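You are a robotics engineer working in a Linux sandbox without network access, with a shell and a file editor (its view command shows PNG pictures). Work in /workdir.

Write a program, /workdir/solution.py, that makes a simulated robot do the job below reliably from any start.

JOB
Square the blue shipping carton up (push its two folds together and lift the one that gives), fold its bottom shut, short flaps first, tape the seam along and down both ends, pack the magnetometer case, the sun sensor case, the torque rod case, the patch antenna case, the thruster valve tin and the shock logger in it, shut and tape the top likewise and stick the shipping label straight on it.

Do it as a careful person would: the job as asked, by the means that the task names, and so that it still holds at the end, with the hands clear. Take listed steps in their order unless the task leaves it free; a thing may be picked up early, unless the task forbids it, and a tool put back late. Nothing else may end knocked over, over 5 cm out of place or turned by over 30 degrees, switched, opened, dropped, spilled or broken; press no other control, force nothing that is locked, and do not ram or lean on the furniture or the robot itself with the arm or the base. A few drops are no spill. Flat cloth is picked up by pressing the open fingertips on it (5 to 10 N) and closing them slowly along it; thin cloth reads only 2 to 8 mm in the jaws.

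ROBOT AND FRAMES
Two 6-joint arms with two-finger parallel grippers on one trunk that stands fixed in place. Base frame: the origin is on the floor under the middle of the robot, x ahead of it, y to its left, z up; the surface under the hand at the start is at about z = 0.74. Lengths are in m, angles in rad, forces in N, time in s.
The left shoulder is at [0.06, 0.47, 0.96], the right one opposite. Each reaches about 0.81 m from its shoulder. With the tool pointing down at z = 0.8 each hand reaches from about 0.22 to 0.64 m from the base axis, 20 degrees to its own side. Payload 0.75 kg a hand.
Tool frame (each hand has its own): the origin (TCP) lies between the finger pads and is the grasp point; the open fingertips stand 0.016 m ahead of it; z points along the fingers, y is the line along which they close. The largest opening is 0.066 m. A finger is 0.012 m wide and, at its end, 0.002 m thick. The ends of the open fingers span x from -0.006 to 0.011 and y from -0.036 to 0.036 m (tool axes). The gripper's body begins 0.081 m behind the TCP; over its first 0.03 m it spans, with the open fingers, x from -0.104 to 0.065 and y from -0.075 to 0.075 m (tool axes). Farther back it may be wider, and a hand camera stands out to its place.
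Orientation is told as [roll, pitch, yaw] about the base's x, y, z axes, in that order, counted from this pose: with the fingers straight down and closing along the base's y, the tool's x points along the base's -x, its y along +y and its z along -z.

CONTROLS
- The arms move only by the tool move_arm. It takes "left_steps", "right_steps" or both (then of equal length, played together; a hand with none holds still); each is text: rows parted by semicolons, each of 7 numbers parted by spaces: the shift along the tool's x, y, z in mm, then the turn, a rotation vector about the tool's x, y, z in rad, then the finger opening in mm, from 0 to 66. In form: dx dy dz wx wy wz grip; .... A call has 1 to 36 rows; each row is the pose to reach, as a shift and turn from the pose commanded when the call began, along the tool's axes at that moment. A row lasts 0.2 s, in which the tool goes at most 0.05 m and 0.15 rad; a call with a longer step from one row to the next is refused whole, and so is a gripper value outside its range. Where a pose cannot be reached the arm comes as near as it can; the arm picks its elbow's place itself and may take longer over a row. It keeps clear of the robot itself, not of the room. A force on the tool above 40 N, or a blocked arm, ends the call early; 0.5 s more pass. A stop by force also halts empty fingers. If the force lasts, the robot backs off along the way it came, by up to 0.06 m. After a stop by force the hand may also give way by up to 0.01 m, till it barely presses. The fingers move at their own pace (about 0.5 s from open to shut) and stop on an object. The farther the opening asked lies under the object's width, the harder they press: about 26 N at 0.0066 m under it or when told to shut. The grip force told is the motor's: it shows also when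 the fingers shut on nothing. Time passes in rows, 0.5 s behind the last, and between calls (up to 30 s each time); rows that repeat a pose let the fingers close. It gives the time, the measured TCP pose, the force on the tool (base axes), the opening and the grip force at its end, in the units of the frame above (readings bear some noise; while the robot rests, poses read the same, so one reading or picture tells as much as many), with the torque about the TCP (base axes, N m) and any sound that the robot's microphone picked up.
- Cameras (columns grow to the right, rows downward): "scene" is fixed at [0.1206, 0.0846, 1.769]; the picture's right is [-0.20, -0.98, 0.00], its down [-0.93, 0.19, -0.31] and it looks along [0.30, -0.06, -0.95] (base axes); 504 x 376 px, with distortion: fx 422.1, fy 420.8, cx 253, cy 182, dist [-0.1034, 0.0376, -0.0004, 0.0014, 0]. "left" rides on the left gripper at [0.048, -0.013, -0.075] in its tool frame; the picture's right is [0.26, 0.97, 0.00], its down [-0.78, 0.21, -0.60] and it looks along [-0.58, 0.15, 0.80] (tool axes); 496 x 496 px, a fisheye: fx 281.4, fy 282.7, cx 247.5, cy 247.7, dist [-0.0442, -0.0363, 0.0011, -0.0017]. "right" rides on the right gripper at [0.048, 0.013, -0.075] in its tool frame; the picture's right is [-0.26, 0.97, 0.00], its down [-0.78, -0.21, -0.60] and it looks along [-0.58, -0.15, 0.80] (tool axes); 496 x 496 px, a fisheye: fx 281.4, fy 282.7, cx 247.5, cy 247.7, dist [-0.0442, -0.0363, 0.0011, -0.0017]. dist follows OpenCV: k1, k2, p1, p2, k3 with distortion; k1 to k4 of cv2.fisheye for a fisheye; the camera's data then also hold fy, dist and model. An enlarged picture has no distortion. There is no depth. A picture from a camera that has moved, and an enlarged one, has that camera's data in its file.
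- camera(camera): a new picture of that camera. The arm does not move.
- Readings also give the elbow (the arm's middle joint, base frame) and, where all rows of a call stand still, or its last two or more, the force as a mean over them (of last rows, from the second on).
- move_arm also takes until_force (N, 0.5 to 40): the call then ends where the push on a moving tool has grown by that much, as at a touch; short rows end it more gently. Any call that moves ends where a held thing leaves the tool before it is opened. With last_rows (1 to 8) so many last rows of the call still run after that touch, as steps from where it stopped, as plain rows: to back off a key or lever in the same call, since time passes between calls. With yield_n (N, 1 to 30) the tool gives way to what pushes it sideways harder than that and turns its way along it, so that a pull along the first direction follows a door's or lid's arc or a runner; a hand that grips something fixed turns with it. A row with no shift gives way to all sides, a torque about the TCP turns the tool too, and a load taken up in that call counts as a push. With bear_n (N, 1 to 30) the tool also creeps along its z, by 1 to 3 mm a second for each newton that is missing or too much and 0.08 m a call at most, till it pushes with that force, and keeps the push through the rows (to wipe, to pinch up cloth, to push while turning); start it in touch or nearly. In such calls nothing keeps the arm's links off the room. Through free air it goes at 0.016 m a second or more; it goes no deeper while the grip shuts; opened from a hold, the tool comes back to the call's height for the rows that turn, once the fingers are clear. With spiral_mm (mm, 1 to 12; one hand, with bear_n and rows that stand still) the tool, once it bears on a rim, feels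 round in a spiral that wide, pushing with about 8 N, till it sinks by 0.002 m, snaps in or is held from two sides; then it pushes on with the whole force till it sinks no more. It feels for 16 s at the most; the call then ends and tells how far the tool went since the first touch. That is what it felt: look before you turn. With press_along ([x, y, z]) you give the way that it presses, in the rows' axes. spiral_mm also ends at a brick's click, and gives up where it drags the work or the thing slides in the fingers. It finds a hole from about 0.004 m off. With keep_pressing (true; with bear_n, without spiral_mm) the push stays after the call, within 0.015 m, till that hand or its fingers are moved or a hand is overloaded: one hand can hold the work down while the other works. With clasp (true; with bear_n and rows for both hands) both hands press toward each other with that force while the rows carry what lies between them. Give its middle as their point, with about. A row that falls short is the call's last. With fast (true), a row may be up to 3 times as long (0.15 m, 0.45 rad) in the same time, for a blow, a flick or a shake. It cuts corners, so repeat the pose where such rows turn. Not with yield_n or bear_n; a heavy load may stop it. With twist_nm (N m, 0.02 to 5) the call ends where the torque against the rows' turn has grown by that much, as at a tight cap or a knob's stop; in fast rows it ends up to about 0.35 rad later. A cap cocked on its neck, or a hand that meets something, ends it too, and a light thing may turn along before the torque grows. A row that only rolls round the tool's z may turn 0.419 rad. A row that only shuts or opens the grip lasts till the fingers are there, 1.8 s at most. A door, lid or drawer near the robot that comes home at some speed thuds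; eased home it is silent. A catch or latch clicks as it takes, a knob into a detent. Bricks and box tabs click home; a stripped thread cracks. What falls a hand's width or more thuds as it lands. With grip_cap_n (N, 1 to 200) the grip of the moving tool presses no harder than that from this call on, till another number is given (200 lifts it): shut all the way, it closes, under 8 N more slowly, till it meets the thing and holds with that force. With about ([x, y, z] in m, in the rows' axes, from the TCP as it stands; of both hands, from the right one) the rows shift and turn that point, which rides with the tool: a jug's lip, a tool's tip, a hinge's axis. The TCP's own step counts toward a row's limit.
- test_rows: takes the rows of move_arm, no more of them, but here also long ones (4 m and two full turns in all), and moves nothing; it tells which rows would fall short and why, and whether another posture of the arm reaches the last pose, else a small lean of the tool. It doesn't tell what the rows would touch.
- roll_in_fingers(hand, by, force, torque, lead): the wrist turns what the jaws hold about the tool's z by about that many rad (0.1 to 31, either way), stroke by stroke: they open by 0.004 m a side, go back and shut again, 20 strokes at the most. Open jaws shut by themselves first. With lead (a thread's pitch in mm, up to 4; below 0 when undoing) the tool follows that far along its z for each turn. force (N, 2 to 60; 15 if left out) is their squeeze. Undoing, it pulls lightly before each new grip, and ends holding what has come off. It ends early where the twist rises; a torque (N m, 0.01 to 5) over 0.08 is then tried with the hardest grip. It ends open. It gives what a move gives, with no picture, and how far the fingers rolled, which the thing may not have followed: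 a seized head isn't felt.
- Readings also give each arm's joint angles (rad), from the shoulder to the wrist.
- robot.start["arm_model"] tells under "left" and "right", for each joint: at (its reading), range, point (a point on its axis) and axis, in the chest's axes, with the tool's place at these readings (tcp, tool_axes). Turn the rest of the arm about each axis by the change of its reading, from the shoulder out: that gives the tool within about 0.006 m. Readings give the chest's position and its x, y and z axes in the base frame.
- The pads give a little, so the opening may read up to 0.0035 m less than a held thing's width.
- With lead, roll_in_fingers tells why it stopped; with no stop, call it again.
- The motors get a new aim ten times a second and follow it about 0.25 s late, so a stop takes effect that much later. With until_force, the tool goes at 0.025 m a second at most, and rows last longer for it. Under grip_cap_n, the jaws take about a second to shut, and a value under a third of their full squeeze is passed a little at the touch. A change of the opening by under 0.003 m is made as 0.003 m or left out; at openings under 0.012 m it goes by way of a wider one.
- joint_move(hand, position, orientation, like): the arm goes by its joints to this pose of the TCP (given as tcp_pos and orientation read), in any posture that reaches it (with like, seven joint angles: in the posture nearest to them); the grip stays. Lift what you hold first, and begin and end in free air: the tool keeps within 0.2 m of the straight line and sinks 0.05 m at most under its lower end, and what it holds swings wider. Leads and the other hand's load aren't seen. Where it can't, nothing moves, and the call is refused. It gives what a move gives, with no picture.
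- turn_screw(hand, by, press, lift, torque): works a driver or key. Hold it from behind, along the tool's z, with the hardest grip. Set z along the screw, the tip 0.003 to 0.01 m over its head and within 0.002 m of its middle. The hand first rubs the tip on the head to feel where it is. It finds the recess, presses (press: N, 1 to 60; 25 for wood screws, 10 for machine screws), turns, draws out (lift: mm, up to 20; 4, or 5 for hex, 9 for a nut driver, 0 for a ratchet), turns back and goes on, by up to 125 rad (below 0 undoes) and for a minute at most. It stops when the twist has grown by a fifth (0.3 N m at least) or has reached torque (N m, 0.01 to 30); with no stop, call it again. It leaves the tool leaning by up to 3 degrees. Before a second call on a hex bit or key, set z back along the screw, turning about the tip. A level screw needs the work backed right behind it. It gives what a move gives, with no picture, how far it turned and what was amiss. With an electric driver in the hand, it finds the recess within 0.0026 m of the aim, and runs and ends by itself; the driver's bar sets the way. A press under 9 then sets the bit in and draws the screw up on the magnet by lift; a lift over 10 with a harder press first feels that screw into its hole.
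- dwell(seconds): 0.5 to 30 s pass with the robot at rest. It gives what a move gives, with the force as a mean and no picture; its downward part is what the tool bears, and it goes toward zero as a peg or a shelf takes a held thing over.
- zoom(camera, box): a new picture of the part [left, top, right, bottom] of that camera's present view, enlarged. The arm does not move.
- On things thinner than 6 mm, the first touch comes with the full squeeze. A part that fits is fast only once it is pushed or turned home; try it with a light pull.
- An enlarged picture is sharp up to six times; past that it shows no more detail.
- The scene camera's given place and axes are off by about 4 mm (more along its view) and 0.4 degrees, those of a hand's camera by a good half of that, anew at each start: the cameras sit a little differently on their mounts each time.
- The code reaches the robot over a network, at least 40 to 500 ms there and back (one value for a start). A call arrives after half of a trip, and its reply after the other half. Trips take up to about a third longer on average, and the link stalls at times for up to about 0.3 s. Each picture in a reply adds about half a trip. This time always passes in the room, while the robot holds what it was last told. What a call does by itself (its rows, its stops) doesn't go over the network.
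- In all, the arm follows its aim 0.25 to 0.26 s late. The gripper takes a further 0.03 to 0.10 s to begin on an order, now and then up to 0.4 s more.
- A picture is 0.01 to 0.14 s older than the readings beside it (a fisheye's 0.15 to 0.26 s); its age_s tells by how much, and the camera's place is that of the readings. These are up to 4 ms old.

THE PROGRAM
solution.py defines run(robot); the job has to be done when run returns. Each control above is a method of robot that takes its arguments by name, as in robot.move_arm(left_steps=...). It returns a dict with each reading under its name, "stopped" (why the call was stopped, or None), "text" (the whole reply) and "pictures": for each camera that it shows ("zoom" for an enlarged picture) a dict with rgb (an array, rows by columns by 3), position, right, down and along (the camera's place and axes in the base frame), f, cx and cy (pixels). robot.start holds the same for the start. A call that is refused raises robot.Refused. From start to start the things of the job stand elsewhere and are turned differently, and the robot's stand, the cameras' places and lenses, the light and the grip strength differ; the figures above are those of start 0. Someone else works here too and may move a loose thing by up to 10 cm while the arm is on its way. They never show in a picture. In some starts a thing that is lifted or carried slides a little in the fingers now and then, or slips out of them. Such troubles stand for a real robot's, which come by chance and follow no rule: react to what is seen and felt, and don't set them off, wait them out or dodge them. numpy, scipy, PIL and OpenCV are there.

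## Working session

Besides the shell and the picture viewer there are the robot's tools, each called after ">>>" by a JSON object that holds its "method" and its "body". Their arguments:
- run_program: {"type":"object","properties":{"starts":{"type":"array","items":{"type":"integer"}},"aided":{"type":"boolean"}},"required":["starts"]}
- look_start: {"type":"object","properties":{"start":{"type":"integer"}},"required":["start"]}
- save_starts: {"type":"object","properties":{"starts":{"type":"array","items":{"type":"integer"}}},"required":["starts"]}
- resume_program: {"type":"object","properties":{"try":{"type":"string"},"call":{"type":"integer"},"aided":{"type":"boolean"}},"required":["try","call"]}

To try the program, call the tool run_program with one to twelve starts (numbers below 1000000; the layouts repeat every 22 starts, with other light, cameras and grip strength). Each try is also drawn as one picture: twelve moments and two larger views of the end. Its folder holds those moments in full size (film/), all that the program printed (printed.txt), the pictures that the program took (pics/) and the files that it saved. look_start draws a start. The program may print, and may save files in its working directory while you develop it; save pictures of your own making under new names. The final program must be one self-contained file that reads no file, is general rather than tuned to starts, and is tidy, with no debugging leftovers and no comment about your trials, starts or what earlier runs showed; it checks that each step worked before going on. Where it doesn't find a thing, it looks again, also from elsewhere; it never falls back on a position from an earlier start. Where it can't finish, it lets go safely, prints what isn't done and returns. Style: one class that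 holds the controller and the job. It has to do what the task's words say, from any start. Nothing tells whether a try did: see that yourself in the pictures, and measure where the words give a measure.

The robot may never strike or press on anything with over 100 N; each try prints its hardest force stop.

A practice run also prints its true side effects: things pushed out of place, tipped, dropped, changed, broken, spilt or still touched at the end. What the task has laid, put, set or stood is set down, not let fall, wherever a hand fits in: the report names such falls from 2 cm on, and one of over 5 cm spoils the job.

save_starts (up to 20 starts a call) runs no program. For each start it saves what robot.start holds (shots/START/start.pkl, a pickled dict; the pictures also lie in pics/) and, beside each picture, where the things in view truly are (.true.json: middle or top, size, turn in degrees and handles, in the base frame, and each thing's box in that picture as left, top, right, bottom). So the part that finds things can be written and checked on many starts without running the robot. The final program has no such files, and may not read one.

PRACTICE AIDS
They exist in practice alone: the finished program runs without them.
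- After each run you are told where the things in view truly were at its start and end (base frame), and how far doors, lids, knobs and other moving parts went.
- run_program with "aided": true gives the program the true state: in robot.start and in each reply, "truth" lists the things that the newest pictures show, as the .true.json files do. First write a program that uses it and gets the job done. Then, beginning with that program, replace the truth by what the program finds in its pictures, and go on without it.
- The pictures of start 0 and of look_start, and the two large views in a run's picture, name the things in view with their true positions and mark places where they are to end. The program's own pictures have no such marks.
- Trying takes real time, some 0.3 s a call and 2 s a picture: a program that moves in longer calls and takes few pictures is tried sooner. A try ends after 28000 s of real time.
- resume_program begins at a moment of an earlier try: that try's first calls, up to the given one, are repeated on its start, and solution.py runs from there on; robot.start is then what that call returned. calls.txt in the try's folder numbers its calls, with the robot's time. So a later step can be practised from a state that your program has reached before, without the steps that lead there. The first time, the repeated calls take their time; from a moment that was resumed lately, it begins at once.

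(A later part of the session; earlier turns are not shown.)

```bash
cd /workdir/src; cat 40_seeing.py
```

```text
    # ------------------------------------------------------------ seeing

    def forget(self, key, spread=None, value=0):
        """Begin anew with one part of the estimate."""
        part = PART[key]
        self.state[part] = value
        self.doubt[part], self.doubt[:, part] = 0, 0
        self.doubt[part, part] = np.diag(np.square(SPREADS[key] if spread is None else spread))

    def expect(self, name, T, shift=0.03, turn=0.3):
        """Take a thing to lie at about this pose, unsure only of its place and its turn on the level."""
        self.base[name] = T
        self.forget(name, vec(shift, shift, 5 * EXACT, EXACT, EXACT, EXACT if name == TIN else turn))

    def where(self, name, state=None):
        change, T = (self.state if state is None else state)[PART[name]], self.base[name]
        return shifted(turned(T, change[3:], T[:3, 3]), change[:3])

    def boxes(self, name, state=None, seen=False):
        """A thing's boxes, or those of them whose outline is looked for."""
        T = self.where(name, state)
        if name != CARTON:
            return placed(T, (OUTLINES if seen else SHAPES)[name])
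        shear, *upper = (self.state if state is None else state)[PART[FOLDS]]
        boxes = placed(T, carton_boxes(shear, upper, self.lower_flaps))
        boxes[:, 0, 2] += TABLE - corners(boxes)[..., 2].min() + T[2, 3] - self.base[name][2, 3]
        return boxes

    def touches_table(self, hand):
        """Correct the estimate by the hand's lower fingertip lying on the table, unless it is too far off for that."""
        T, points, axes = chain(hand, self.read_joints(hand) + self.offsets(hand))
        tip = min(apply(T, np.outer((-1, 1), (0, self.gap(hand) / 2 + 0.002, 0))), key=lambda p: p[2])
        if abs(TABLE - tip[2]) < 0.005:
            slope = np.zeros(len(self.state))
            slope[PART["zero", hand]] = slope[PART["play", hand]] = np.cross(axes, tip - points)[:, 2]
            gain = self.doubt @ slope / (slope @ self.doubt @ slope + 0.0003 ** 2)
            self.state += gain * (TABLE - tip[2])
            self.doubt -= np.outer(gain, slope @ self.doubt)

    def true_camera(self, view, state):
        """The pose that the camera of a view truly had, and how the estimate shifts and turns that."""
        camera, T, frame = view["camera"], view["told"], view["told"][:3, :3]
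        effect = np.zeros((6, len(state)))
        if camera != SCENE:
            q = view["joints"] + state[PART["zero", camera]] + state[PART["play", camera]]
            hand, points, axes = chain(camera, q)
            T = hand @ inverse(forward(camera, view["joints"])) @ T
            frame = T[:3, :3]
            effect[:, PART["zero", camera]] = effect[:, PART["play", camera]] = np.c_[np.cross(axes, T[:3, 3] - points), axes].T
        effect[:, PART["mount", camera]] = np.kron(np.eye(2), frame)
        mount = state[PART["mount", camera]]
        return T @ pose(mount[:3], rot(mount[3:])), effect

    def view(self, camera, points=None, margin=0.03):
        """An enlarged picture that takes in these points, or all there is to see."""
        lens = self.lenses[camera]
        size = np.array(lens["rgb"].shape[1::-1])
        low, high = np.zeros(2), size - 1.0
        if camera != SCENE:
            self.call("dwell", seconds=0.5)
        if points is not None:
            T = camera_pose(lens) if camera == SCENE else self.at(camera) @ self.mounts[camera]
            p = apply(inverse(T), np.reshape(points, (-1, 3)))
            pixels = lens_pixels(lens, (p[:, None] + CORNERS * (margin, margin, 0)).reshape(-1, 3))
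            middle, half = (pixels.min(0) + pixels.max(0)) / 2, np.maximum(np.ptp(pixels, axis=0) / 2, size / 14)
            low, high = np.clip(middle - half, 0, size - 41), np.clip(middle + half, 40, size - 1)
        picture = self.call("zoom", camera=camera, box=[int(v) for v in (*low, *high)])["pictures"]["zoom"]
        view = dict(camera=camera, rgb=picture["rgb"], told=camera_pose(picture), f=picture["f"],
                    centre=vec(picture["cx"], picture["cy"]), joints=camera in HANDS and self.read_joints(camera))
        view["pose"] = self.true_camera(view, self.state)[0]
        body = {hand: arm_balls(hand, self.read_joints(hand) + self.offsets(hand), self.gap(hand), *self.held[hand])
                for hand in HANDS}
        if camera != SCENE:
            body[camera] = body[camera][:2 * len(FINGER)]
        balls = np.vstack(list(body.values()))
        cubes = np.concatenate([balls[:, None, :3], view["pose"][:3, :3].T * balls[:, 3, None, None]], axis=1)
        view["hidden"] = silhouette(view, cubes)
        return view

    def fit(self, name, view, reach, shown=0.35):
        """Lay a thing's outline, of which at least some share has to be shown, on a view.

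        Gives the share of it that fits, the estimate and that one's doubt.
        """
        free = np.r_[PART[name], PART[FOLDS]] if name == CARTON else np.r_[PART[name]]
        view, state, like = dict(view), self.state.copy(), likeness(name, view)
        if name in ITEMS or (name, view["camera"]) == (GUN, SCENE):
            before_it = self.boxes(CARTON)[slice(None) if view["camera"] == SCENE else UPPER_FLAPS]
            view["hidden"] = view["hidden"] | silhouette(view, grown(before_it, 0.003))
        known = np.linalg.inv(self.doubt)
        for reach in np.geomspace(max(reach, 0.004), 0.003, 3 + int(reach ** 0.5 * 25)):
            view["pose"], effect = self.true_camera(view, state)
            boxes = self.boxes(name, state, True)
            edge, share, normals = rim(view, boxes)
            if len(edge) < 12:
                return 0, self.state, self.doubt
            points = rim_points(boxes, edge, share)
            local = apply(inverse(view["pose"]), points)
            pixel = local[:, 2] / view["f"]
            miss, in_sight = find_edges(view, like, project(view, points), normals, np.maximum(reach / pixel, 3))
            found, miss = np.isfinite(miss), np.nan_to_num(miss) * pixel
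            across = np.c_[normals, -(normals * local[:, :2]).sum(1) / local[:, 2]] @ view["pose"][:3, :3].T
            slope = -np.c_[across, np.cross(points - view["pose"][:3, 3], across)] @ effect
            for i in free[np.diag(self.doubt)[free] > 2 * EXACT ** 2]:
                nudged = self.boxes(name, state + 1e-5 * (np.arange(len(state)) == i), True)
                slope[:, i] = ((rim_points(nudged, edge, share) - points) * across).sum(1) / 1e-5
            noise, step = np.hypot(0.0015, pixel) + (reach - 0.003) / 2, np.zeros(len(state))
            for _ in range(4):
                weight = found / noise ** 2 / (1 + ((miss - slope @ step) / np.maximum(reach / 3, pixel)) ** 2)
                sureness = known + slope.T * weight @ slope
                step = np.linalg.solve(sureness, slope.T @ (weight * miss) + known @ (self.state - state))
            state += step
        fits = found & (np.abs(miss - slope @ step) < 0.0015 + pixel)
        return fits.sum() / max(in_sight.sum(), shown * len(edge)), state, np.linalg.inv(sureness)

    def see(self, name, camera=SCENE, reach=0.03, shown=0.35):
        """Look at a thing that is about where it is taken to be. Tells whether it was seen there."""
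        view = self.view(camera, corners(self.boxes(name)), reach + 0.01)
        share, state, doubt = self.fit(name, view, reach, shown)
        if share >= ENOUGH:
            self.state, self.doubt = state, doubt
        return share >= ENOUGH

    def gaze(self, hand, point, distance, lean, roll):
        """Joint angles at which the hand's camera has a point ahead of the fingers; lean is outward and sideways."""
        out = unit((point - SHOULDER[hand]) * (1, 1, 0))
        along = unit(out * math.tan(lean[0]) + np.cross(UP, out) * math.tan(lean[1]) - UP)
        T = facing(point - along * distance, along, x=-rot(UP * roll) @ out)
        return solve(hand, T @ pose((-0.03, 0, 0)))

    def look_from_above(self, hand, point, distance, lean=(0.2, 0), roll=0.0):
        """Bring the hand's camera over a point, leaning outward as far as the reach needs. Tells whether it could."""
        gap = self.room(hand)
        for further, more in itertools.product((0, 0.06, 0.12), (0, 0.2, 0.4, 0.6)):
            q = self.gaze(hand, point, distance + further, (lean[0] + more, lean[1]), roll)
            if q is not None and gap(q) > 0.04:
                self.travel(hand, q)
                return True
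        return False

    def scan(self, camera, area, side=0.55):
        """Views of an area of the table, given by two corners, tile by tile."""
        counts = np.ceil(np.ptp(area, axis=0) / side).astype(int)
        size = np.ptp(area, axis=0) / counts
        tiles = [area[0] + size * index + np.outer((0, 1), size) for index in np.ndindex(*counts)]
        return [(self.view(camera, corners(box((*tile.mean(0), TABLE + 0.04), (*size, 0.08))), 0.05), tile)
                for tile in tiles]

    def seek(self, name, scan):
        """Try the places in a scan that look most like a thing. Tells whether it is at one of them."""
        before = self.state.copy(), self.doubt.copy(), self.base[name]
        turns = np.radians({CARTON: np.arange(-48, 49, 3), GUN: np.arange(0, 360, 4), LABEL: np.arange(-60, 61, 5),
                            TIN: [0]}.get(name, np.arange(0, 180, 10)))
        self.loosen(name)
        camera, places = scan[0][0]["camera"], []
        for T in ways_to_lie(name) if name in self.fallen else [self.where(name)]:
            self.expect(name, T)
            for view, tile in scan:
                found = likely_places(view, likeness(name, view), self.boxes(name, seen=True), T[:3, 3], tile, turns)
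                places += [(score, pose((x, y, T[2, 3]), rot(UP * turn) @ T[:3, :3])) for score, x, y, turn in found
                           if x > self.edge]
        for _, T in sorted(places, key=lambda place: -place[0])[:4]:
            self.expect(name, T, 0.015, 0.15)
            reach = 0.015 if camera in HANDS else 0.012 if name in (CARTON, GUN) else 0.008
            if self.see(name, camera, reach, shown=0.35 if name == CARTON else 0.8):
                self.fallen.discard(name)
                return True
        self.state, self.doubt, self.base[name] = before
        return False

    def find(self, name, area, scan=None):
        """Search an area for a thing: with the scene camera, with the arms out of its way, and from the hands."""
        if self.seek(name, scan or self.scan(SCENE, area)):
            return
        free = [hand for hand in HANDS if not self.held[hand] and np.linalg.norm(self.lag(hand)) < 0.015]
        self.park(*free)
        if self.seek(name, self.scan(SCENE, area, 0.35)):
            return
        points = level_grid(np.maximum(area[0], (self.edge, -1)) + 0.03, area[1], 0.12, TABLE).reshape(-1, 3)
        for point in sorted(points, key=lambda point: math.dist(point[:2], np.mean(area, 0))):
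            for hand in sorted(free, key=lambda hand: math.dist(SHOULDER[hand], point))[:1]:
                self.park(*[other for other in free if other != hand])
                if self.look_from_above(hand, point, 0.3) and self.seek(name, self.scan(hand, around(point, 0.1))):
                    return
        self.park(*free)
        if not self.seek(name, self.scan(SCENE, WORKTOP)):
            raise Failed(f"the {name} is nowhere to be seen")

    def behind_carton(self, name):
        """Tells whether the carton is in the way of the scene camera's view of a thing on the table."""
        middle = self.where(name)[:3, 3]
        sight = beads((middle, camera_pose(self.lenses[SCENE])[:3, 3], 0.015))
        return name in (*ITEMS, GUN) and clearance(sight, self.boxes(CARTON)) < 0

    def check_place(self, name, surely=False):
        """Make sure of where a thing is, which someone may have moved. Tells whether it is where it was.

        Unless it has to be sure, a thing behind the carton is left to be looked at by the hand that takes it.
        """
        T = self.where(name)
        self.loosen(name, 0.005, 0.05)
        if name in self.fallen or not (self.see(name, SCENE, 0.012) or self.behind_carton(name) and not surely):
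            self.find(name, around(T[:3, 3], 0.15))
        return not self.has_moved(name, T)

    def expect_carton(self, T, folds, spread=STANDING):
        """Flaps that have never been folded stand quite straight."""
        straight = np.r_[False, np.abs(folds[1:]) < 15]
        self.expect(CARTON, T, 0.02, 0.1)
        self.forget(FOLDS, np.where(straight, 0.02, spread), np.where(straight, 0, np.radians(folds)))

    def see_guesses(self, guesses, spread=STANDING):
        """Find the carton by the best of some guesses at its pose and at the angles of its shear and its upper flaps."""
        view, fits = self.view(SCENE, [T[:3, 3] for T, _ in guesses], 0.24), []
        for search in (False, True):
            for T, folds in guesses:
                self.expect_carton(T, folds, spread)
                if search:
                    self.seek(CARTON, [(view, around(T[:3, 3], 0.15))])
                fits.append((*self.fit(CARTON, view, 0.01 if search else 0.025), self.base[CARTON]))
                if fits[-1][0] > 0.78:
                    break
            share, self.state, self.doubt, self.base[CARTON] = max(fits, key=lambda fit: fit[0])
            if share > 0.7:
                return
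        self.check_place(CARTON)

    def look_round(self):
        """Make sure of where the loose things lie."""
        names = [name for name in (*ITEMS, GUN) if name in self.base]
        view = self.view(SCENE, [self.where(name)[:3, 3] for name in names], 0.1)
        for name in names:
            self.loosen(name, 0.003, 0.03)
            if self.fit(name, view, 0.008)[0] < ENOUGH:
                self.check_place(name)

    def loosen(self, name, shift=0.03, turn=0.3):
        """Allow that a thing has shifted and turned on the level."""
        self.expect(name, pose((*self.where(name)[:2, 3], self.base[name][2, 3]), self.where(name)[:3, :3]), shift, turn)

    def survey(self):
        """Find all that the job needs, and what stands round it."""
        self.park(*sorted(HANDS, key=lambda hand: abs(self.at(hand)[1, 3]), reverse=True))
        whole = self.view(SCENE, corners(box((0.5, 0, TABLE), (0.75, 1, 0))))
        self.edge = table_edge(whole)
        self.forget(FOLDS, [0.003] + [EXACT] * 4, (rad(2), 0, 0, 0, 0))
        self.expect(CARTON, facing((0.4, 0, TABLE), (-1, 0, 0), x=(0, 1, 0)))
        middle = np.array(((0.25, -0.35), (0.65, 0.2)))
        self.find(CARTON, middle, [(whole, middle)])
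        for names, area in ((ITEMS, ((0.22, -0.25), (0.74, 0.6))), ((GUN, LABEL), ((0.32, -0.68), (0.82, -0.2)))):
            scan = self.scan(SCENE, area)
            for name in names:
                self.expect(name, pose((*np.mean(area, 0), TABLE + HEIGHTS[name])))
                self.find(name, area, scan)
        self.fixtures["feeder"] = placed(self.where(LABEL), FEEDER)
        foot = board_foot(whole, self.surroundings("table", "platform"))
        self.fixtures["board"] = placed(foot @ pitched(20), box((0.05, 0, 0.2), (0.1, 0.52, 0.4)))

    def calibrate(self):
        """Learn where the joints' zero points truly are from each hand's views of the flat carton."""
        for hand, side in SIDES:
            seen = 0
            for along, distance, lean, roll in ((0.05, 0.26, (0.3, 0), 0.9), (0.12, 0.17, (0.1, 0.5), -0.3),
                                                (0, 0.18, (0.7, 0), 0), (0.08, 0.2, (0.2, -0.5), 1.3)):
                point = apply(self.where(CARTON), (along * side, 0, 0))
                if self.look_from_above(hand, point, distance, (lean[0], lean[1] * side), roll * side):
                    seen += self.see(CARTON, hand, 0.035) or not self.check_place(CARTON) and self.see(CARTON, hand, 0.035)
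            self.park(hand)
            if not seen:
                raise Failed(f"the {hand} hand's camera doesn't show the carton")

    def approach(self, name, plan):
        """Bring hands near a thing, as plan() gives their joint angles and openings, and look whether it is still there."""
        for _ in range(4):
            goals = plan()
            for hand, (q, opening) in goals.items():
                self.travel(hand, q, opening)
            before = self.where(name)
            self.loosen(name, 0.004, 0.03)
            seen = [self.see(name, hand, 0.01) for hand in goals]
            if (any(seen) or self.see(name, SCENE, 0.01)) and not self.has_moved(name, before):
                return
            self.park(*goals)
            self.check_place(name, surely=True)
        raise Failed(f"the {name} isn't where it was seen")

    def has_moved(self, name, before, by=0.014):
        return name in self.fallen or np.dot(apart(before, self.where(name)), (1, 0.05)) > by
```

```bash
cd /workdir/src; cat 50_square.py 55_carry.py
```

```text
    # ------------------------------------------------------------ squaring up

    def shear(self):
        return self.state[PART[FOLDS]][0]

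    def lying(self):
        """Of the carton on its side: the middle of the wall on the table, and the way along it to the left."""
        T = self.where(CARTON)
        return vec(*(T[:2, 3] + T[:2, 0] * WIDTH / 2 * math.cos(self.shear())), TABLE), T[:3, 0]

    def sheared(self, degrees, drift=0):
        """The pose and the folds' angles of the carton on its side, opened by so much and pushed to the right."""
        foot, u = self.lying()
        middle = foot + UP * CARD - u * drift + WIDTH / 2 * (UP * math.sin(rad(degrees)) - u * math.cos(rad(degrees)))
        return facing(middle, np.cross(UP, u), x=u), (degrees, 0, 0, 0, 0)

    def see_lying(self):
        """Measure where the carton lies on its side and how far it has opened."""
        self.see_guesses([self.sheared(degrees) for degrees in (math.degrees(self.shear()), 60, 40, 20, 2, 90)], LYING)

    def square_up(self):
        """The flat carton gives only if both folds are pushed at the height of their creases, so a few are tried."""
        self.see_lying()
        for heights in ((0, 0), (-0.001, -0.0015), (0.001, 0.0015), (-0.001, 0.0015), (0.001, -0.0015)) * 2:
            if self.shear() < rad(12):
                self.lift_fold(heights)
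            if self.shear() > rad(12):
                self.overbend()
            if self.shear() > rad(86):
                return
        raise Failed("the carton doesn't stay square")

    def at_fold(self, hand, angle, out=0.0, up=0.0):
        """A hand at its fold when the carton is sheared to so many degrees.

        The left fingers prop their fold, and in the end push the carton along. Of the right ones the lower is at
        the crease, or, with some depth, behind the wall while the upper is on the top.
        """
        (foot, u), (along, tilt, skew, drift, height, depth) = self.lying(), self.stance[hand]
        foot = foot + np.cross(UP, u) * along - u * np.interp(angle, (64, 80), (0, drift)) + UP * (height + up)
        skewed = rot(UP * rad(np.interp(angle, (50, 80), (skew, skew / 2 * (hand == LEFT))))) @ u
        if hand == LEFT:
            tip = foot + u * (LENGTH / 2 + 0.004 + out) + UP * np.interp(angle, (54, 64), (0.0025, 0.012))
            return pointing(tip, -skewed, np.interp(angle, (70, 88), (tilt, 44 + abs(skew) / 10)), y=skewed)
        tilt = np.interp(angle, (30, 70, 100, 135), (tilt, 32, 32, 24))
        slant = max(rad(angle), SQUARE - rad(tilt))
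        tip = (foot - u * (LENGTH / 2 + 0.003 + out) + UP * CARD + WIDTH * (UP * math.sin(rad(angle)) - u * math.cos(rad(angle)))
               + depth * (ASTRIDE * math.sin(rad(tilt)) / math.sin(slant) - CARD) * (u * math.cos(slant) - UP * math.sin(slant)))
        return pointing(tip, skewed, tilt, y=skewed) @ pose((0, ASTRIDE / 2, 0))

    def reach_folds(self, ends, drifts, heights, depth):
        """Bring the hands beside the folds, each held so that it can follow its fold up to an angle."""
        start = math.degrees(self.shear())

        def sweep(hand, choice):
            self.stance[hand] = choice
            end = ends[hand == RIGHT]
            return {hand: [self.at_fold(hand, start, 0.012, 0.05), self.at_fold(hand, start, 0.012)]
                    + [self.at_fold(hand, angle) for angle in np.linspace(start, end, 13)] + [self.at_fold(hand, end, 0.06, 0.1)]}

        def plan():
            goals = {}
            for hand, height, opening in zip(HANDS, heights, (0, ASTRIDE)):
                choices = [(along, tilt, skew, drift, height, depth) for tilt in (28, 20) for skew in (0, -25, 25, -45, 45)
                           for drift in (drifts if hand == LEFT else self.stance[LEFT][3:4]) for along in (0, 0.035, -0.035)]
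                self.stance[hand], q = self.easiest("reach the folds", choices, lambda choice: sweep(hand, choice),
                                                    CARTON, "table", opening=opening)
                goals[hand] = q[hand], opening
            return goals

        self.approach(CARTON, plan)
        return math.degrees(self.shear())

    def bend(self, angles, share=1.0, hands=HANDS, speed=0.06, rest=0):
        """Follow the folds through some angles, pushing with a share of the force that this takes."""
        paths, u = {hand: [] for hand in hands}, self.lying()[1]
        for angle in angles:
            inward = np.interp(angle, (12, 26, 60, 80, 88, 105, 135), (19, 15, 8, 8, 18, 16, 10))
            force = share * rot(np.cross(UP, u) * rad(angle)) @ (u * inward + UP * np.interp(angle, (2, 90, 135), (0, 6.5, 9)))
            for hand in hands:
                paths[hand].append(self.pressing(hand, self.at_fold(hand, angle), force if hand == RIGHT else -u * (force @ u)))
        return self.move(paths, speed, rest)

    def leave_folds(self, degrees, *hands):
        """Draw hands back from the carton, which is then sheared by about so much."""
        u = self.lying()[1]
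        self.move({hand: [shifted(self.at(hand), u * (out if hand == LEFT else -out) + UP * up)
                          for out, up in ((0.008, 0.004), (0.05, 0.08))] for hand in hands}, 0.08)
        self.expect_carton(*self.sheared(degrees, self.stance[RIGHT][3]), LYING)
        self.stance[RIGHT] = self.stance[RIGHT][:3] + (0,) + self.stance[RIGHT][4:]
        self.park(*hands)

    def lift_fold(self, heights):
        """Push the two folds together and lift the right one."""
        def span():
            return math.dist(self.at(LEFT)[:3, 3], apply(self.at(RIGHT), (0, -ASTRIDE / 2, 0)))

        start = self.reach_folds((66, 75), [0], heights, 0)
        self.move({hand: [self.at_fold(hand, start, 0.01, 0.05), self.at_fold(hand, 1, 0.01, 0.003)] for hand in HANDS}, 0.08)
        self.move({hand: self.at_fold(hand, 0, 0.01, -0.006) for hand in HANDS}, 0.012, rest=1)
        for hand in HANDS:
            self.touches_table(hand)
        self.move({hand: [self.at_fold(hand, start, 0.01), self.at_fold(hand, start)] for hand in HANDS}, 0.02)
        gives = self.bend([start], speed=0.03) and span() > LENGTH + WIDTH - 0.015
        if gives:
            before = span()
            gives = self.bend(np.linspace(start, 26, 7)[1:], speed=0.04) and 0.005 < before - span() < 0.024
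            if gives and self.bend(range(30, 76, 5), rest=15):
                self.bend((68, 60, 52, 44), 0.2)
            else:
                self.bend(np.linspace(26, start, 5), 0.6)
        self.leave_folds(25 if gives else start, *HANDS)
        self.see_lying()

    def overbend(self):
        """Bend the carton far past square, as it springs back by some 50 degrees."""
        drift = np.clip(self.lying()[0][1] + 0.04, 0.04, 0.11)
        start = self.reach_folds((88, 135), drift + vec(0, 0.04, -0.04), (0, 0), 1) - 2
        self.move({hand: [self.at_fold(hand, start, 0.012, 0.05), self.at_fold(hand, start, 0.012)] for hand in HANDS}, 0.06)
        if self.bend([start], 0.5) and self.bend(np.linspace(start + 4, 88, 14)):
            self.leave_folds(88, LEFT)
            if self.bend(range(92, 138, 4), 1, [RIGHT], rest=20):
                self.bend(range(132, 95, -6), 0.6, [RIGHT])
                self.bend((92, 86), 0.1, [RIGHT])
            self.leave_folds(90, RIGHT)
        else:
            self.leave_folds(start, *HANDS)
        self.see_lying()

    # ------------------------------------------------------------ moving the carton

    def hull(self):
        """The box round the square carton with its upper flaps straight, in its own frame."""
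        points = corners(carton_boxes(SQUARE, np.zeros(4), self.lower_flaps)).reshape(-1, 3)
        return box((points.min(0) + points.max(0)) / 2, np.ptp(points, axis=0))

    def resting(self, T, lift=0.0):
        """A pose of the carton, raised or lowered until its lowest point is so high over the table."""
        return shifted(T, UP * (TABLE + lift - corners(placed(T, self.hull()))[..., 2].min()))

    def spots(self, places, *rolls):
        """The carton's poses at places (x, y, yaw), with x counted from as near to the robot as the table allows."""
        near = max(self.edge + 0.085, 0.35)
        return [self.resting(upright((near + x, y, 0), rad(yaw)) @ rolled(roll)) for x, y, yaw in places for roll in rolls or [0]]

    def rated(self, spots, then=lambda T, most: most):
        """The spots that are clear of other things, each with how easy then(T, most) finds the next steps there."""
        others = balls_round(self.surroundings(CARTON, "table", "platform"))
        rooms = [(T, min(0.9, clearance(others, placed(T, self.hull())) / 0.025)) for T in spots]
        return [(T, then(T, room)) for T, room in rooms if room > 0]

    def see_carton(self, *flaps):
        """Measure where the squared carton is; its upper flaps are as they were, or at one of these sets of angles."""
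        T = self.resting(self.where(CARTON))
        self.see_guesses([(T, (90, *angles)) for angles in flaps or [self.flaps()]])

    def upper_side(self, T):
        """Which side of the taped carton is seen to be up near a pose: -1 its bottom, 0 a printed wall, 1 its open top.

        Its outline is much the same in all three cases.
        """
        middle = upright((*placed(T, self.hull())[0, 0, :2], TABLE + 0.18), azimuth(T[:3, 0]))
        top = apply(middle, level_grid((-0.09, -0.066), (0.09, 0.066), 0.003, 0))
        view = self.view(SCENE, top, 0.15)
        tape, letters = [sample(likeness(name, view), project(view, top)).mean() for name in (TAPE, LABEL)]
        return -1 if tape > 0.15 else 0 if letters > 0.03 else 1

    def clasps(self, side, *poses):
        """Ways to lay the fingers' ends, which alone hold by friction, on a short wall: high up at all these poses."""
        middle = sum(T[2, :3] * (0.875 - T[2, 3]) for T in poses).clip((0, -0.045, -0.03), (0, 0.045, 0.03))
        return [facing(middle + (side * (LENGTH / 2 + CARD), 0, 0), (-side, 0, 0), y=(0, sign, 0)) @ pitched(pitch)
                for pitch in (8, 0, -8) for sign in (1, -1)]

    def ease_of_clasping(self, T, most=0.9):
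        return self.ease_of(*[(self.clasps(side, T), lambda H, hand=hand: {hand: [backed(T @ H, 0.035), T @ H]}, CLASP)
                              for hand, side in SIDES], most=most)

    def stand_up(self, *then):
        """Lift the carton by its short walls and roll it, a quarter at a time, till the flaps to be folded point up."""
        for _ in range(8):
            T = self.where(CARTON)
            if T[2, 2] > 0.5:
                return
            self.look_round()
            if self.ease_of_clasping(T) < 0.4:
                self.slide_shut() if T[2, 2] < -0.5 else self.slide_lying()
                continue
            spots = (self.spots(ACROSS, 90, -90), self.ease_of_clasping) if T[2, 2] < -0.5 else (self.spots(ACROSS), *then)
            self.carry(self.rated(*spots), self.clasps, CLASP, CLASP, 0.04, 10)
        raise Failed("the carton doesn't get turned over")

    def slide(self, spots, *how):
        """Slide the carton to the best of some rated spots, or half of the way if the hands can't follow it there."""
        return self.carry(spots + [(blend(self.where(CARTON), T, 0.5), 0.7 * ease) for T, ease in spots], *how)

    def slide_lying(self):
        """Nudge the carton on its side to where both hands can clasp it."""
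        def grasps(side, start, _):
            up = start[2, :3]
            tip, way = vec(side * (LENGTH / 2 + CARD + 0.005), 0, 0) + up * 0.03, -side * vec(1, 0, 0)
            return [turned(facing(tip, way * math.sin(rad(tilt)) - up * math.cos(rad(tilt)), y=(0, 0, sign)), way * swivel, tip)
                    for swivel in (0, 0.6, -0.6) for tilt in (55, 42, 68, 30) for sign in (1, -1)]

        T = self.where(CARTON)
        off = wrap(SQUARE - azimuth(T[:3, 0]))
        spots = [shifted(turned(T, UP * off * share, T[:3, 3]), heading(SQUARE - off + off * share / 2) * by)
                 for by in (0, 0.04, -0.04, 0.08, -0.08, 0.12, -0.12) for share in (1, 0.5, 0)]
        self.slide(self.rated(spots, self.ease_of_clasping), grasps, CLASP, CLASP)

    def slide_shut(self):
        """Slide the carton, taped side up, to where both hands can clasp it; each goes astride a corner."""
        def grasps(side, *_):
            out = side * unit((1, 1, 0))
            tip = side * vec(LENGTH / 2 + CARD, WIDTH / 2 + CARD, 0) + out * (0.005 - CLASP / 2) - UP * 0.02
            return [facing(tip, UP * math.cos(rad(tilt)) - out * math.sin(rad(tilt)), y=np.cross(UP, out) * sign)
                    for tilt in (55, 40) for sign in (-1, 1)]

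        self.slide(self.rated(self.spots(ACROSS, 180), self.ease_of_clasping), grasps, CLASP, CLASP)

    def slide_open(self, places, ease):
        """Slide the carton by its two standing long flaps to the one of some places where it is easiest to go on."""
        def grasps(side, *_):
            over_short_flap = ((0.08, 40), (0.09, 60)) if self.flaps()[1::2].min() > 76 else ()
            return [pointing(vec(side * along, -side * (WIDTH + CARD) / 2, HINGE[0] + FLAP - 0.035), vec(-side, 0, 0), tilt,
                             y=(0, sign, 0)) for along, tilt in ((0.06, 20), (0.06, 0), *over_short_flap, (0, 0)) for sign in (1, -1)]

        self.look_round()
        spots = self.rated(self.spots(places), ease)
        for _ in range(4):
            if 0.6 * self.slide(spots, grasps, 0.04, 0, 0.003) < ease(self.where(CARTON)):
                return
        raise Failed("the carton doesn't get to where it is needed")

    def carry(self, spots, grasps, wide, narrow, lift=0.0, squeeze=0):
        """Take the carton in both hands to the best of some rated spots. Gives that one's rating."""
        others = balls_round(self.surroundings(CARTON, "table", "platform"))
        way = {}

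        def course(goal):
            start = self.resting(self.where(CARTON))
            between = [self.resting(blend(start, goal, t), lift) for t in np.linspace(0, 1, 9)]
            return [start, *between, self.resting(goal, min(lift, 0.006)), goal]

        def path(grasp, steps):
            poses = [T @ grasp for T in steps[:1] + steps[1:-2:2] + steps[-1:]]
            return [backed(poses[0], back), *poses, backed(poses[-1], back)]

        def plan():
            best = 0
            for goal, rating in spots:
                if rating <= 1.1 * best:
                    continue
                steps, tried = course(goal), {}
                ease = min(rating, *[0.2 + clearance(others, placed(T, self.hull())) / 0.02 for T in steps[3:]])
                try:
                    for hand, side in SIDES:
                        tried[hand] = self.easiest("hold the carton", grasps(side, steps[0], goal),
                                                   lambda grasp: {hand: path(grasp, steps)}, CARTON,
                                                   opening=wide, least=1.1 * best, most=ease)
                        ease = self.ease
                except Failed:
                    continue
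                best = ease
                way.update(tried, goal=goal, rating=rating)
            if not best:
                raise Failed("there is no way to move the carton")
            return {hand: (way[hand][1][hand], wide) for hand in HANDS}

        def holding(poses):
            return {hand: [self.pressing(hand, T @ way[hand][0], -side * squeeze * T[:3, 0]) for T in poses]
                    for hand, side in SIDES}

        def beside(T, *gaps):
            return {hand: [backed(T @ way[hand][0], gap) for gap in gaps] for hand in HANDS}

        back = 0.035 if narrow else 0.06
        self.approach(CARTON, plan)
        steps = course(way["goal"])
        self.move(beside(steps[0], 0.008), 0.06)
        self.move(holding(steps[:1]), 0.025)
        self.set_grip(dict.fromkeys(HANDS, narrow))
        if self.move(holding(steps[1:-1]), 0.08):
            self.move(holding(steps[-1:]), 0.02, rest=1)
        else:
            self.move({hand: shifted(self.aim(hand), -UP * lift) for hand in HANDS}, 0.03)
        self.set_grip(dict.fromkeys(HANDS, wide))
        self.move({hand: [backed(self.at(hand), gap) for gap in (0.003, back)] for hand in HANDS}, 0.05)
        self.expect(CARTON, steps[-1])
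        self.park(*HANDS)
        between = [blend(steps[0], steps[-1], t) for t in (0.7, 0.3)]
        poses = steps[-1], steps[0], *[resting_on(T, end) for T in between for end in (steps[-1], steps[0])]
        if squeeze and self.lower_flaps:
            up = self.upper_side(steps[-1])
            poses = [T for T in poses if round(T[2, 2]) == up] or poses
        self.see_guesses([(T, (90, *self.flaps())) for T in poses])
        return way["rating"]
```

```bash
cd /workdir/src; cat 60_flaps.py 65_tape.py
```

```text
    # ------------------------------------------------------------ folding the flaps

    def flaps(self):
        return np.degrees(self.state[PART[FOLDS]][1:])

    def at_short_flap(self, hand, T, angle, lean, out=0.0):
        """The inner finger of an open hand on the short flap on its side, and the way in which that flap gives."""
        inward, across = T[:3, 0] * (-1 if hand == LEFT else 1), T[:3, 1]
        along, onward = [inward * math.sin(a) + UP * math.cos(a) for a in (rad(angle), rad(angle + 90))]
        tip = T[:3, 3] - inward * (LENGTH + CARD) / 2 + UP * HINGE[1] + along * 0.05 - onward * (0.003 + out)
        H = pointing(tip, inward, np.interp(angle, (0, 70), (42, 33)), y=T[:3, 0])
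        H = H @ pose((0, 0.03 if hand == LEFT else -0.03, 0), rot((0, rad(lean), 0)))
        return H, onward

    def short_flap_path(self, hand, T, lean):
        return ([self.at_short_flap(hand, T, 0, lean, 0.035)[0]]
                + [self.at_short_flap(hand, T, angle, lean)[0] for angle in (0, 45, 90, 140)])

    def fold_short_flaps(self):
        """Push both short flaps in together, and hold them far past shut until they stay shut."""
        leans = {}

        def plan():
            goals = {}
            for hand in HANDS:
                leans[hand], q = self.easiest("fold the short flaps", (0, -12, 12, -24),
                                              lambda lean: {hand: self.short_flap_path(hand, self.where(CARTON), lean)},
                                              CARTON, opening=0.06)
                goals[hand] = q[hand], 0.06
            return goals

        def push(angles, share, out=0.0, speed=0.06):
            paths = {hand: [] for hand in HANDS}
            for hand, angle in itertools.product(HANDS, angles):
                H, onward = self.at_short_flap(hand, self.where(CARTON), angle, leans[hand], out)
                paths[hand].append(self.pressing(hand, H, onward * share * np.interp(angle, (0, 120, 136), (0, 5, 9))))
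            return self.move(paths, speed)

        for seconds in (15, 30, 30):
            self.approach(CARTON, plan)
            if push(range(0, 137, 8), 1):
                self.call("dwell", seconds=seconds)
            push(range(128, 70, -12), 0.3)
            out = self.where(CARTON)[:3, 0] * 0.012
            self.move({hand: [shifted(self.at(hand), out * side + UP * up) for up in (0.006, 0.09)] for hand, side in SIDES}, 0.08)
            self.forget(FOLDS, value=np.radians((90, 0, 85, 0, 85)))
            self.park(*HANDS)
            self.see_carton((0, 85, 0, 85), (0, 55, 0, 55), (0, 0, 0, 0))
            if self.flaps()[1::2].min() > 76:
                return
        raise Failed("the short flaps don't stay shut")

    def at_long_flap(self, hand, T, angle, lean, out=0.0, along=0.03):
        """Shut fingers on the long flap that is the hand's own, and the way in which that flap gives."""
        inward = vec(0, 1 if hand == LEFT else -1, 0)
        radial, onward = [inward * math.sin(a) + UP * math.cos(a) for a in (rad(angle), rad(angle + 90))]
        tip = (vec(along, 0, HINGE[0]) - inward * (WIDTH + CARD) / 2 + radial * np.interp(angle, (0, 90), (0.065, 0.05))
               - onward * (0.004 + out))
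        return T @ pointing(tip, inward, np.interp(angle, (0, 90), (40, 30)), x=(1, 0, 0)) @ pitched(-lean), T[:3, :3] @ onward

    def straddle(self, T):
        """The left hand with a finger on each long flap, near their left ends."""
        return T @ pointing(vec(0.06, 0, TOP + 0.003), vec(-1, 0, 0), 40, x=(1, 0, 0))

    def beside_seam(self, T, choice):
        """The left hand on its own long flap, out of the tape gun's way."""
        along, turn = choice
        toward = heading(SQUARE + rad(turn))
        return T @ pointing(vec(along, -0.062, TOP + 0.003), toward, 40, x=toward)

    def long_flap_search(self, hand, T):
        def path(lean):
            poses = [self.at_long_flap(hand, T, *at)[0] for at in ((0, lean, 0.035), (45, lean), (90, lean))]
            return {hand: poses + [self.straddle(T) if hand == LEFT else shifted(poses[-1], -0.1 * T[:3, 0])]}

        return (25, 15, 35) if hand == LEFT else (0, -15, 15), path, 0

    def fold_long_flaps(self):
        """Fold both long flaps together, and leave the left hand holding them down."""
        leans = {}

        def plan():
            goals = {}
            for hand in HANDS:
                leans[hand], q = self.easiest("fold the long flaps", *self.long_flap_search(hand, self.where(CARTON))[:2],
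                                              CARTON, opening=0)
                goals[hand] = q[hand], 0
            return goals

        def pushing(hand, angle, force, along=0.03):
            H, onward = self.at_long_flap(hand, T, angle, leans[hand], along=along)
            return self.pressing(hand, H, onward * force)

        self.approach(CARTON, plan)
        T = self.where(CARTON)
        if not self.move({hand: [pushing(hand, angle, angle / 15) for angle in range(0, 91, 6)] for hand in HANDS}, 0.06):
            raise Failed("the long flaps don't fold")
        self.move({RIGHT: [pushing(RIGHT, 90, 4, along) for along in (-0.076, -0.07)]}, 0.05)
        first, turning = self.at_long_flap(LEFT, T, 90, leans[LEFT])[0], []
        for t in np.linspace(0.1, 1, 10):
            H = blend(first, self.straddle(T), t)
            turning.append((self.pressing(LEFT, shifted(H, UP * OPEN / 2 * t * abs(H[2, 1])), -UP * (6 + 10 * t)), OPEN * t))
        self.move({LEFT: turning}, 0.05)
        self.move({RIGHT: shifted(self.at(RIGHT), UP * 0.08 + T[:3, 1] * 0.04)})
        self.forget(FOLDS, STANDING, np.radians([90] * 5))
        self.park(RIGHT)
        self.see_carton([90] * 4, (48, 90, 48, 90))
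        if self.flaps()[::2].min() < 80:
            raise Failed("the long flaps aren't shut")

    # ------------------------------------------------------------ taping

    def see_held(self, name, hand, spread):
        """Measure how a thing sits in a hand, from which it may be off by a spread in the hand's axes."""
        T, before = self.at(hand), (self.state.copy(), self.doubt.copy())
        self.expect(name, T @ inverse(self.holds[name]))
        R, lever = T[:3, :3], self.where(name)[:3, 3] - backed(T, TIP)[:3, 3]
        effect = np.block([[R, np.cross(R.T, lever).T], [np.zeros((3, 3)), R]]) * spread
        self.doubt[PART[name], PART[name]] = effect @ effect.T
        self.held[hand] = []
        seen = self.see(name, hand, 0.012) or self.see(name, hand, 0.04)
        self.hold(hand, name, inverse(self.where(name)) @ self.at(hand))
        self.state, self.doubt = before
        return seen

    def slant(self):
        """By how many degrees the gun dips in a hand that points straight down."""
        return math.degrees(math.atan2(self.holds[GUN][0, 2], -self.holds[GUN][2, 2]))

    def on_nose(self, G, degrees):
        """The hand's pose with the gun in it tipped onto its nose, which draws back so as to take up no more room."""
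        G = G @ pose((-0.057 * math.sin(rad(degrees)), 0, 0))
        return turned(G, G[:3, 1] * rad(degrees), apply(G, NOSE)) @ self.holds[GUN]

    def tipping(self, G):
        """The hand's poses while the gun, loose between the pads, turns from lying flat to how it is held."""
        def poses(first):
            return [backed(self.on_nose(G, degrees), TIP) for degrees in np.linspace(first, min(self.slant(), STEEP), 7)]

        return [backed(pose(pads[:3, 3], hand[:3, :3]), -TIP) for pads, hand in zip(poses(0), poses(self.slant()))]

    def raising(self, G):
        """The hand's poses from there on until the gun hangs over its place: steeply, or it would slip round."""
        poses = [self.on_nose(G, degrees) for degrees in np.minimum(self.slant() + np.linspace(0, 16, 4), STEEP)]
        return poses + [shifted(poses[-1], UP * 0.03 - G[:3, 0] * 0.01)]

    def gun_spot(self, G):
        """The gun's pose, turned a little if the wrist's stop is in the way there, and joint angles over its handle."""
        def path(G):
            T = self.tipping(G)[0]
            return {RIGHT: [backed(T, 0.09), T, self.raising(G)[-1]]}

        choices = [turned(G, UP * rad(turn), (G @ GUN_GRASP)[:3, 3]) for turn in (0, 4, -4, 8, -8, 12, -12, 16, -16)]
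        G, q = self.easiest("reach the tape gun", choices, path, GUN, "table", opening=0.04, most=0.4, laden=False)
        return G, q[RIGHT]

    def swing(self, goal):
        """Take the hand to a pose, turning the hanging gun round in free air near the right shoulder."""
        start = self.aim(RIGHT)
        first, last = [azimuth(T[:3, 1]) + SQUARE for T in (start, goal)]

        def path(choice):
            place, pitch, way = choice
            hands = [upright(place, yaw) @ pitched(pitch) @ pose(R=GUN_HOLD[:3, :3])
                     for yaw in first + np.linspace(0, way * (way * (last - first) % (2 * math.pi)), 7)]
            near, far = [shifted(blend(end, T, 0.3), UP * 0.5 * (place[2] - end[2, 3]))
                         for end, T in ((start, hands[0]), (goal, hands[-1]))]
            return [near, *hands, far, goal]

        places = (0.38, -0.47, 1.01), (0.33, -0.5, 1.01), (0.4, -0.56, 1.01), (0.36, -0.45, 1.1)
        gap, best = self.room(RIGHT), (0, None)
        for choice in itertools.product(places, (72, 62), (1, -1)):
            ease = rehearse(RIGHT, [start, *path(choice)], gap, self.posture(RIGHT), best[0])[0]
            best = (ease * 1.05, choice) if ease > best[0] else best
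        if best[0]:
            self.move({RIGHT: path(best[1])}, 0.1)
        else:
            self.travel(RIGHT, goal, near=self.posture(RIGHT), speed=0.1)

    def topple_gun(self):
        """Tip the gun, which a fall has left standing on its roll, over with the fingertips pressed on its top."""
        G = self.where(GUN)
        back, top = unit(G[:3, 2] * (1, 1, 0)), apply(G, ROLL) + UP * 0.053

        def path(choice):
            turn, tilt, sign = choice
            out = rot(UP * rad(turn)) @ unit((top - SHOULDER[RIGHT]) * (1, 1, 0))
            return {RIGHT: [pointing(top + back * by + UP * up, out, tilt, x=out * sign)
                            for by, up in ((-0.012, 0.06), (-0.012, 0.012), (-0.012, 0), (-0.072, -0.012), (-0.06, 0.06))]}

        choices = [(turn, tilt, sign) for tilt in (0, 20, 40) for turn in (0, 40, -40) for sign in (-1, 1)]
        choice, q = self.easiest("lay the tape gun flat", choices, path, GUN, opening=0, most=0.6)
        self.travel(RIGHT, q[RIGHT], 0)
        over, above, first, last, away = path(choice)[RIGHT]
        self.move({RIGHT: [above, *[self.pressing(RIGHT, H, -UP * 4) for H in (first, last)], away]}, 0.03)
        self.expect(GUN, shifted(G, -back * 0.07))
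        self.fallen.add(GUN)
        self.park(RIGHT)
        self.check_place(GUN)
        if abs(self.where(GUN)[2, 2]) < 0.5:
            raise Failed("the tape gun doesn't lie flat")

    def grasp_handle(self, T, hold):
        self.move({RIGHT: T}, 0.06)
        self.set_grip({RIGHT: 0})
        if abs(self.gap(RIGHT) - 0.022) > 0.004:
            raise Failed("the tape gun's handle isn't between the fingers")
        self.hold(RIGHT, GUN, hold)

    def bear_gun(self):
        self.load[RIGHT] = 0.3, apply(inverse(self.holds[GUN]), (0.02, -0.005, -0.005))

    def fetch_gun(self):
        """Lay the gun in its place, right side up: hung by the end of its handle, it can be laid to either side."""
        def path(choice):
            G, (sign, tilt, roll) = self.where(GUN), choice
            end, nose = apply(G, HANDLE_END), unit(G[:3, 0] * (1, 1, 0))
            out = (end - SHOULDER[RIGHT]) * (1, 1, 0)
            top = end + UP * 0.27 + unit(out) * (np.clip(np.linalg.norm(out), 0.27, 0.42) - np.linalg.norm(out))
            low, half, high = [backed(pointing(p, nose, tilt * share, y=G[:3, 1] * sign) @ rolled(roll * share), -TIP)
                               for p, share in ((end, 1), (end + UP * 0.13 + nose * 0.04, 0.5), (top, 0))]
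            return {RIGHT: [backed(low, 0.09), low, half, high]}

        def plan():
            choices = [(sign, tilt, roll) for roll in (0, 15, -15) for sign in (1, -1) for tilt in (0, 20, -15, 40, -30)]
            chosen[:] = self.easiest("take the tape gun up", choices, path, GUN, "table", opening=0.044, most=0.5)
            return {RIGHT: (chosen[1][RIGHT], 0.044)}

        if abs(self.where(GUN)[2, 2]) < 0.5:
            self.topple_gun()
        chosen = []
        self.approach(GUN, plan)
        _, low, *up = path(chosen[0])[RIGHT]
        self.grasp_handle(low, backed(pointing(HANDLE_END, vec(1, 0, 0), DANGLING, y=(0, chosen[0][0], 0)), -TIP))
        self.move({RIGHT: up}, 0.05)
        self.bear_gun()
        self.put_gun_back()

    def take_gun(self):
        """Take the gun by its handle and tip it onto its nose, so that it hangs from the hand at a slant."""
        self.check_place(GUN)
        if self.gun_place is not None and self.has_moved(GUN, self.gun_place, 0.12) or self.where(GUN)[2, 2] < 0.5:
            self.fetch_gun()
        self.holds[GUN] = GUN_HOLD
        self.approach(GUN, lambda: {RIGHT: (self.gun_spot(self.where(GUN))[1], 0.04)})
        self.gun_place = self.where(GUN) if self.gun_place is None else self.gun_place
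        G = self.gun_spot(self.where(GUN))[0]
        self.grasp_handle(self.tipping(G)[0], GUN_HOLD)
        self.set_grip({RIGHT: 0}, grip_cap_n=10)
        self.move({RIGHT: self.tipping(G)}, 0.05, rest=2)
        self.set_grip({RIGHT: 0}, grip_cap_n=200)
        self.move({RIGHT: self.raising(G)[:-1]}, 0.05)
        self.bear_gun()
        self.move({RIGHT: self.raising(G)[-1]}, 0.05)
        self.see_gun()
        self.swing(self.stroke(self.where(CARTON))[0])

    def see_gun(self):
        return self.see_held(GUN, RIGHT, vec(0.005, 0.001, 0.005, 0.03, 0.1, 0.03))

    def lift_gun(self):
        """Take the gun from wherever it is at the carton to where the stroke begins."""
        T = self.where(CARTON)
        along, across, height = apply(inverse(T) @ self.at(RIGHT) @ inverse(self.holds[GUN]), ROLLER)
        if abs(across) < 0.05:
            self.roll((along, max(height - TOP, 0.04), along * 200), (-0.165, 0.045, -10), speed=0.06)

    def return_gun(self):
        def astray():
            return GUN in self.fallen or np.greater(apart(self.gun_place, self.where(GUN)), (0.04, rad(25))).any()

        if self.holding[RIGHT]:
            self.put_gun_back()
        if astray():
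            self.check_place(GUN)
            self.fetch_gun()
        if astray():
            raise Failed("the tape gun isn't in its place")

    def put_gun_back(self):
        G = self.gun_spot(self.gun_place)[0]
        self.swing(self.raising(G)[-1])
        self.see_gun()
        self.move({RIGHT: self.raising(G)[-2::-1]}, 0.04)
        if self.slant() < STEEP:
            self.set_grip({RIGHT: 0}, grip_cap_n=10)
        self.load[RIGHT] = NO_LOAD
        self.move({RIGHT: self.tipping(G)[::-1]}, 0.05, rest=2)
        self.let_go(RIGHT, 0.04)
        self.move({RIGHT: backed(self.aim(RIGHT), 0.09)})
        self.expect(GUN, G)
        self.holds[GUN] = GUN_HOLD
        self.park(RIGHT)
        self.check_place(GUN)

    def rolling(self, T, *points):
        """The hand's poses for the gun's roller to be at points (along the seam, over the top, lean of the gun)."""
        guns = [facing((along, 0, TOP + height), (0, 1, 0), x=(-math.sin(rad(lean)), 0, -math.cos(rad(lean))))
                for along, height, lean in points]
        return [T @ gun @ pose(-ROLLER) @ self.holds[GUN] for gun in guns]

    def stroke(self, T):
        return self.rolling(T, (-0.165, 0.03, -15), (-0.152, -0.045, -48), (-0.135, 0.012, -48), (-0.11, 0.03, -5),
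                            (0, 0.012, 5), (0.126, 0.012, 28), (0.155, 0, 68), (0.135, -0.055, 68), (0.16, 0.07, 40))

    def seam_search(self, T):
        return ([(along, turn) for turn in (10, 30, 50) for along in (0, 0.04)],
                lambda choice: {LEFT: [shifted(self.straddle(T), UP * 0.04), self.beside_seam(T, choice)]}, 0.04)

    def ease_of_taping(self, T, most=0.9):
        at_gun = placed(inverse(self.where(GUN) @ GUN_GRASP) @ T, self.hull())
        most = min(most, clearance(np.vstack([finger_balls(0.04), PALM]), at_gun) / 0.035)
        return self.ease_of(([0], lambda _: {RIGHT: self.stroke(T)}, 0.02), self.long_flap_search(LEFT, T),
                            self.seam_search(T), self.long_flap_search(RIGHT, T), most=most)

    def roll(self, *points, speed=0.025):
        """Lead the gun's roller through points. Tells whether tape was heard to come off the roll."""
        def reachable(along, height, lean):
            poses = self.rolling(self.where(CARTON), *[(along, height, lean * share) for share in np.linspace(1, 0.6, 11)])
            return next((T for T in poses if spare_reach(RIGHT, T) > 0.012), poses[-1])

        self.heard.clear()
        if not self.move({RIGHT: [reachable(*point) for point in points]}, speed, rest=1):
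            raise Failed("the tape gun was stopped")
        return "rip" in self.heard

    def press_roller(self, point, inward):
        """Step the roller from a point in the air into the card, until it trails its aim or pries the fingers open.

        Gives the point that is then aimed at.
        """
        def trails(aim):
            self.roll(aim)
            G = inverse(self.where(CARTON)) @ self.at(RIGHT) @ inverse(self.holds[GUN])
            return vec((aim[:2] - (apply(G, ROLLER) - UP * TOP)[::2]) @ inward[:2], self.gap(RIGHT))

        self.roll(point, speed=0.04)
        self.see_gun()
        free = trails(point + inward * 0.006)
        for depth in np.arange(0.02, 0.052, 0.003):
            if (trails(point + inward * depth) - free > (0.009, 0.0004)).any():
                return point + inward * depth
        raise Failed("the tape gun doesn't meet the carton")

    def tape_stretch(self, point, inward, firmer, onward):
        """Set the roller on and roll it onward, again and harder if no tape is heard. Gives the aim at the end."""
        for aim in self.press_roller(point, inward) + np.outer(firmer + vec(0, 0.003, 0.006, 0.009), inward):
            if self.roll(aim, aim + onward, speed=0.02):
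                return aim + onward
        raise Failed("the tape doesn't stick")

    def tape_wall(self, side, first, last, leans):
        """Tape an end wall from one height to another. The squarer the gun stands on it, the less it pries the fingers."""
        def path(lean):
            return {RIGHT: self.rolling(self.where(CARTON), (side * 0.155, first, lean), (side * 0.135, -0.058, lean))}

        try:
            lean = self.easiest("", leans, path, CARTON, least=0.39, most=0.4)[0]
        except Failed:
            lean = leans[-1]
        return self.tape_stretch(vec(side * 0.155, first, lean), vec(-side, 0, 0), 0.004, vec(0, last - first, 0))

    def hold_beside_seam(self):
        T = self.where(CARTON)
        choice, q = self.easiest("hold the carton", *self.seam_search(T)[:2], CARTON, opening=0.04)
        H = self.beside_seam(T, choice)
        if self.at(LEFT)[2, 3] > H[2, 3] + 0.04:
            self.travel(LEFT, q[LEFT])
        self.move({LEFT: [shifted(self.straddle(T), UP * 0.04), (shifted(H, UP * 0.04), 0.04)]}, 0.1)
        self.move({LEFT: self.pressing(LEFT, H, -UP * 11)}, 0.04)

    def roll_off_top(self, height):
        self.roll((0.06, height, 12), (0.126, height + 0.002, 28), (0.138, height + 0.016, 35), (0.157, 0.028, 50))

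    def tear_off(self):
        """Draw the gun away, which parts the tape, and clear the top. Tells whether all of the seam is seen taped."""
        self.roll((0.16, 0.07, 40), speed=0.06)
        self.move({LEFT: shifted(self.at(LEFT), UP * 0.06 - self.where(CARTON)[:3, 1] * 0.04)})
        self.park(LEFT)
        self.roll((0.05, 0.05, 20), (-0.165, 0.045, -10), speed=0.08)
        self.see_carton([90] * 4, (48, 90, 48, 90))
        seam = apply(self.where(CARTON), [(u, 0, TOP) for u in np.linspace(-0.11, 0.11, 12)])
        view = self.view(SCENE, seam)
        return (sample(likeness(TAPE, view), project(view, seam)) > 0.5).all()

    def lay_tape(self):
        """Roll the tape up the right end wall, along the seam and down the left end wall."""
        landing, down = vec(-0.108, 0.034, -5), vec(0, -1, 0)
        along = self.tape_wall(-1, -0.042, 0.002, (-60, -56, -52, -48))[0]
        self.roll((along, 0.004, -45), (along, 0.03, -35), (-0.108, 0.034, -12))
        height = self.tape_stretch(landing, down, 0.006, vec(0.078, 0, 5))[1]
        self.hold_beside_seam()
        self.roll_off_top(height)
        along, height, _ = self.tape_wall(1, -0.005, -0.048, (82, 78, 74, 70, 66))
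        self.roll((along, height, 60), (0.155, height, 50))
        for firmer in (0.007, 0.01, None):
            if self.tear_off():
                return
            if firmer:
                self.hold_beside_seam()
                aim = self.press_roller(landing, down) + down * firmer
                self.roll(aim)
                self.roll_off_top(aim[1])
        raise Failed("the tape has a gap")
```

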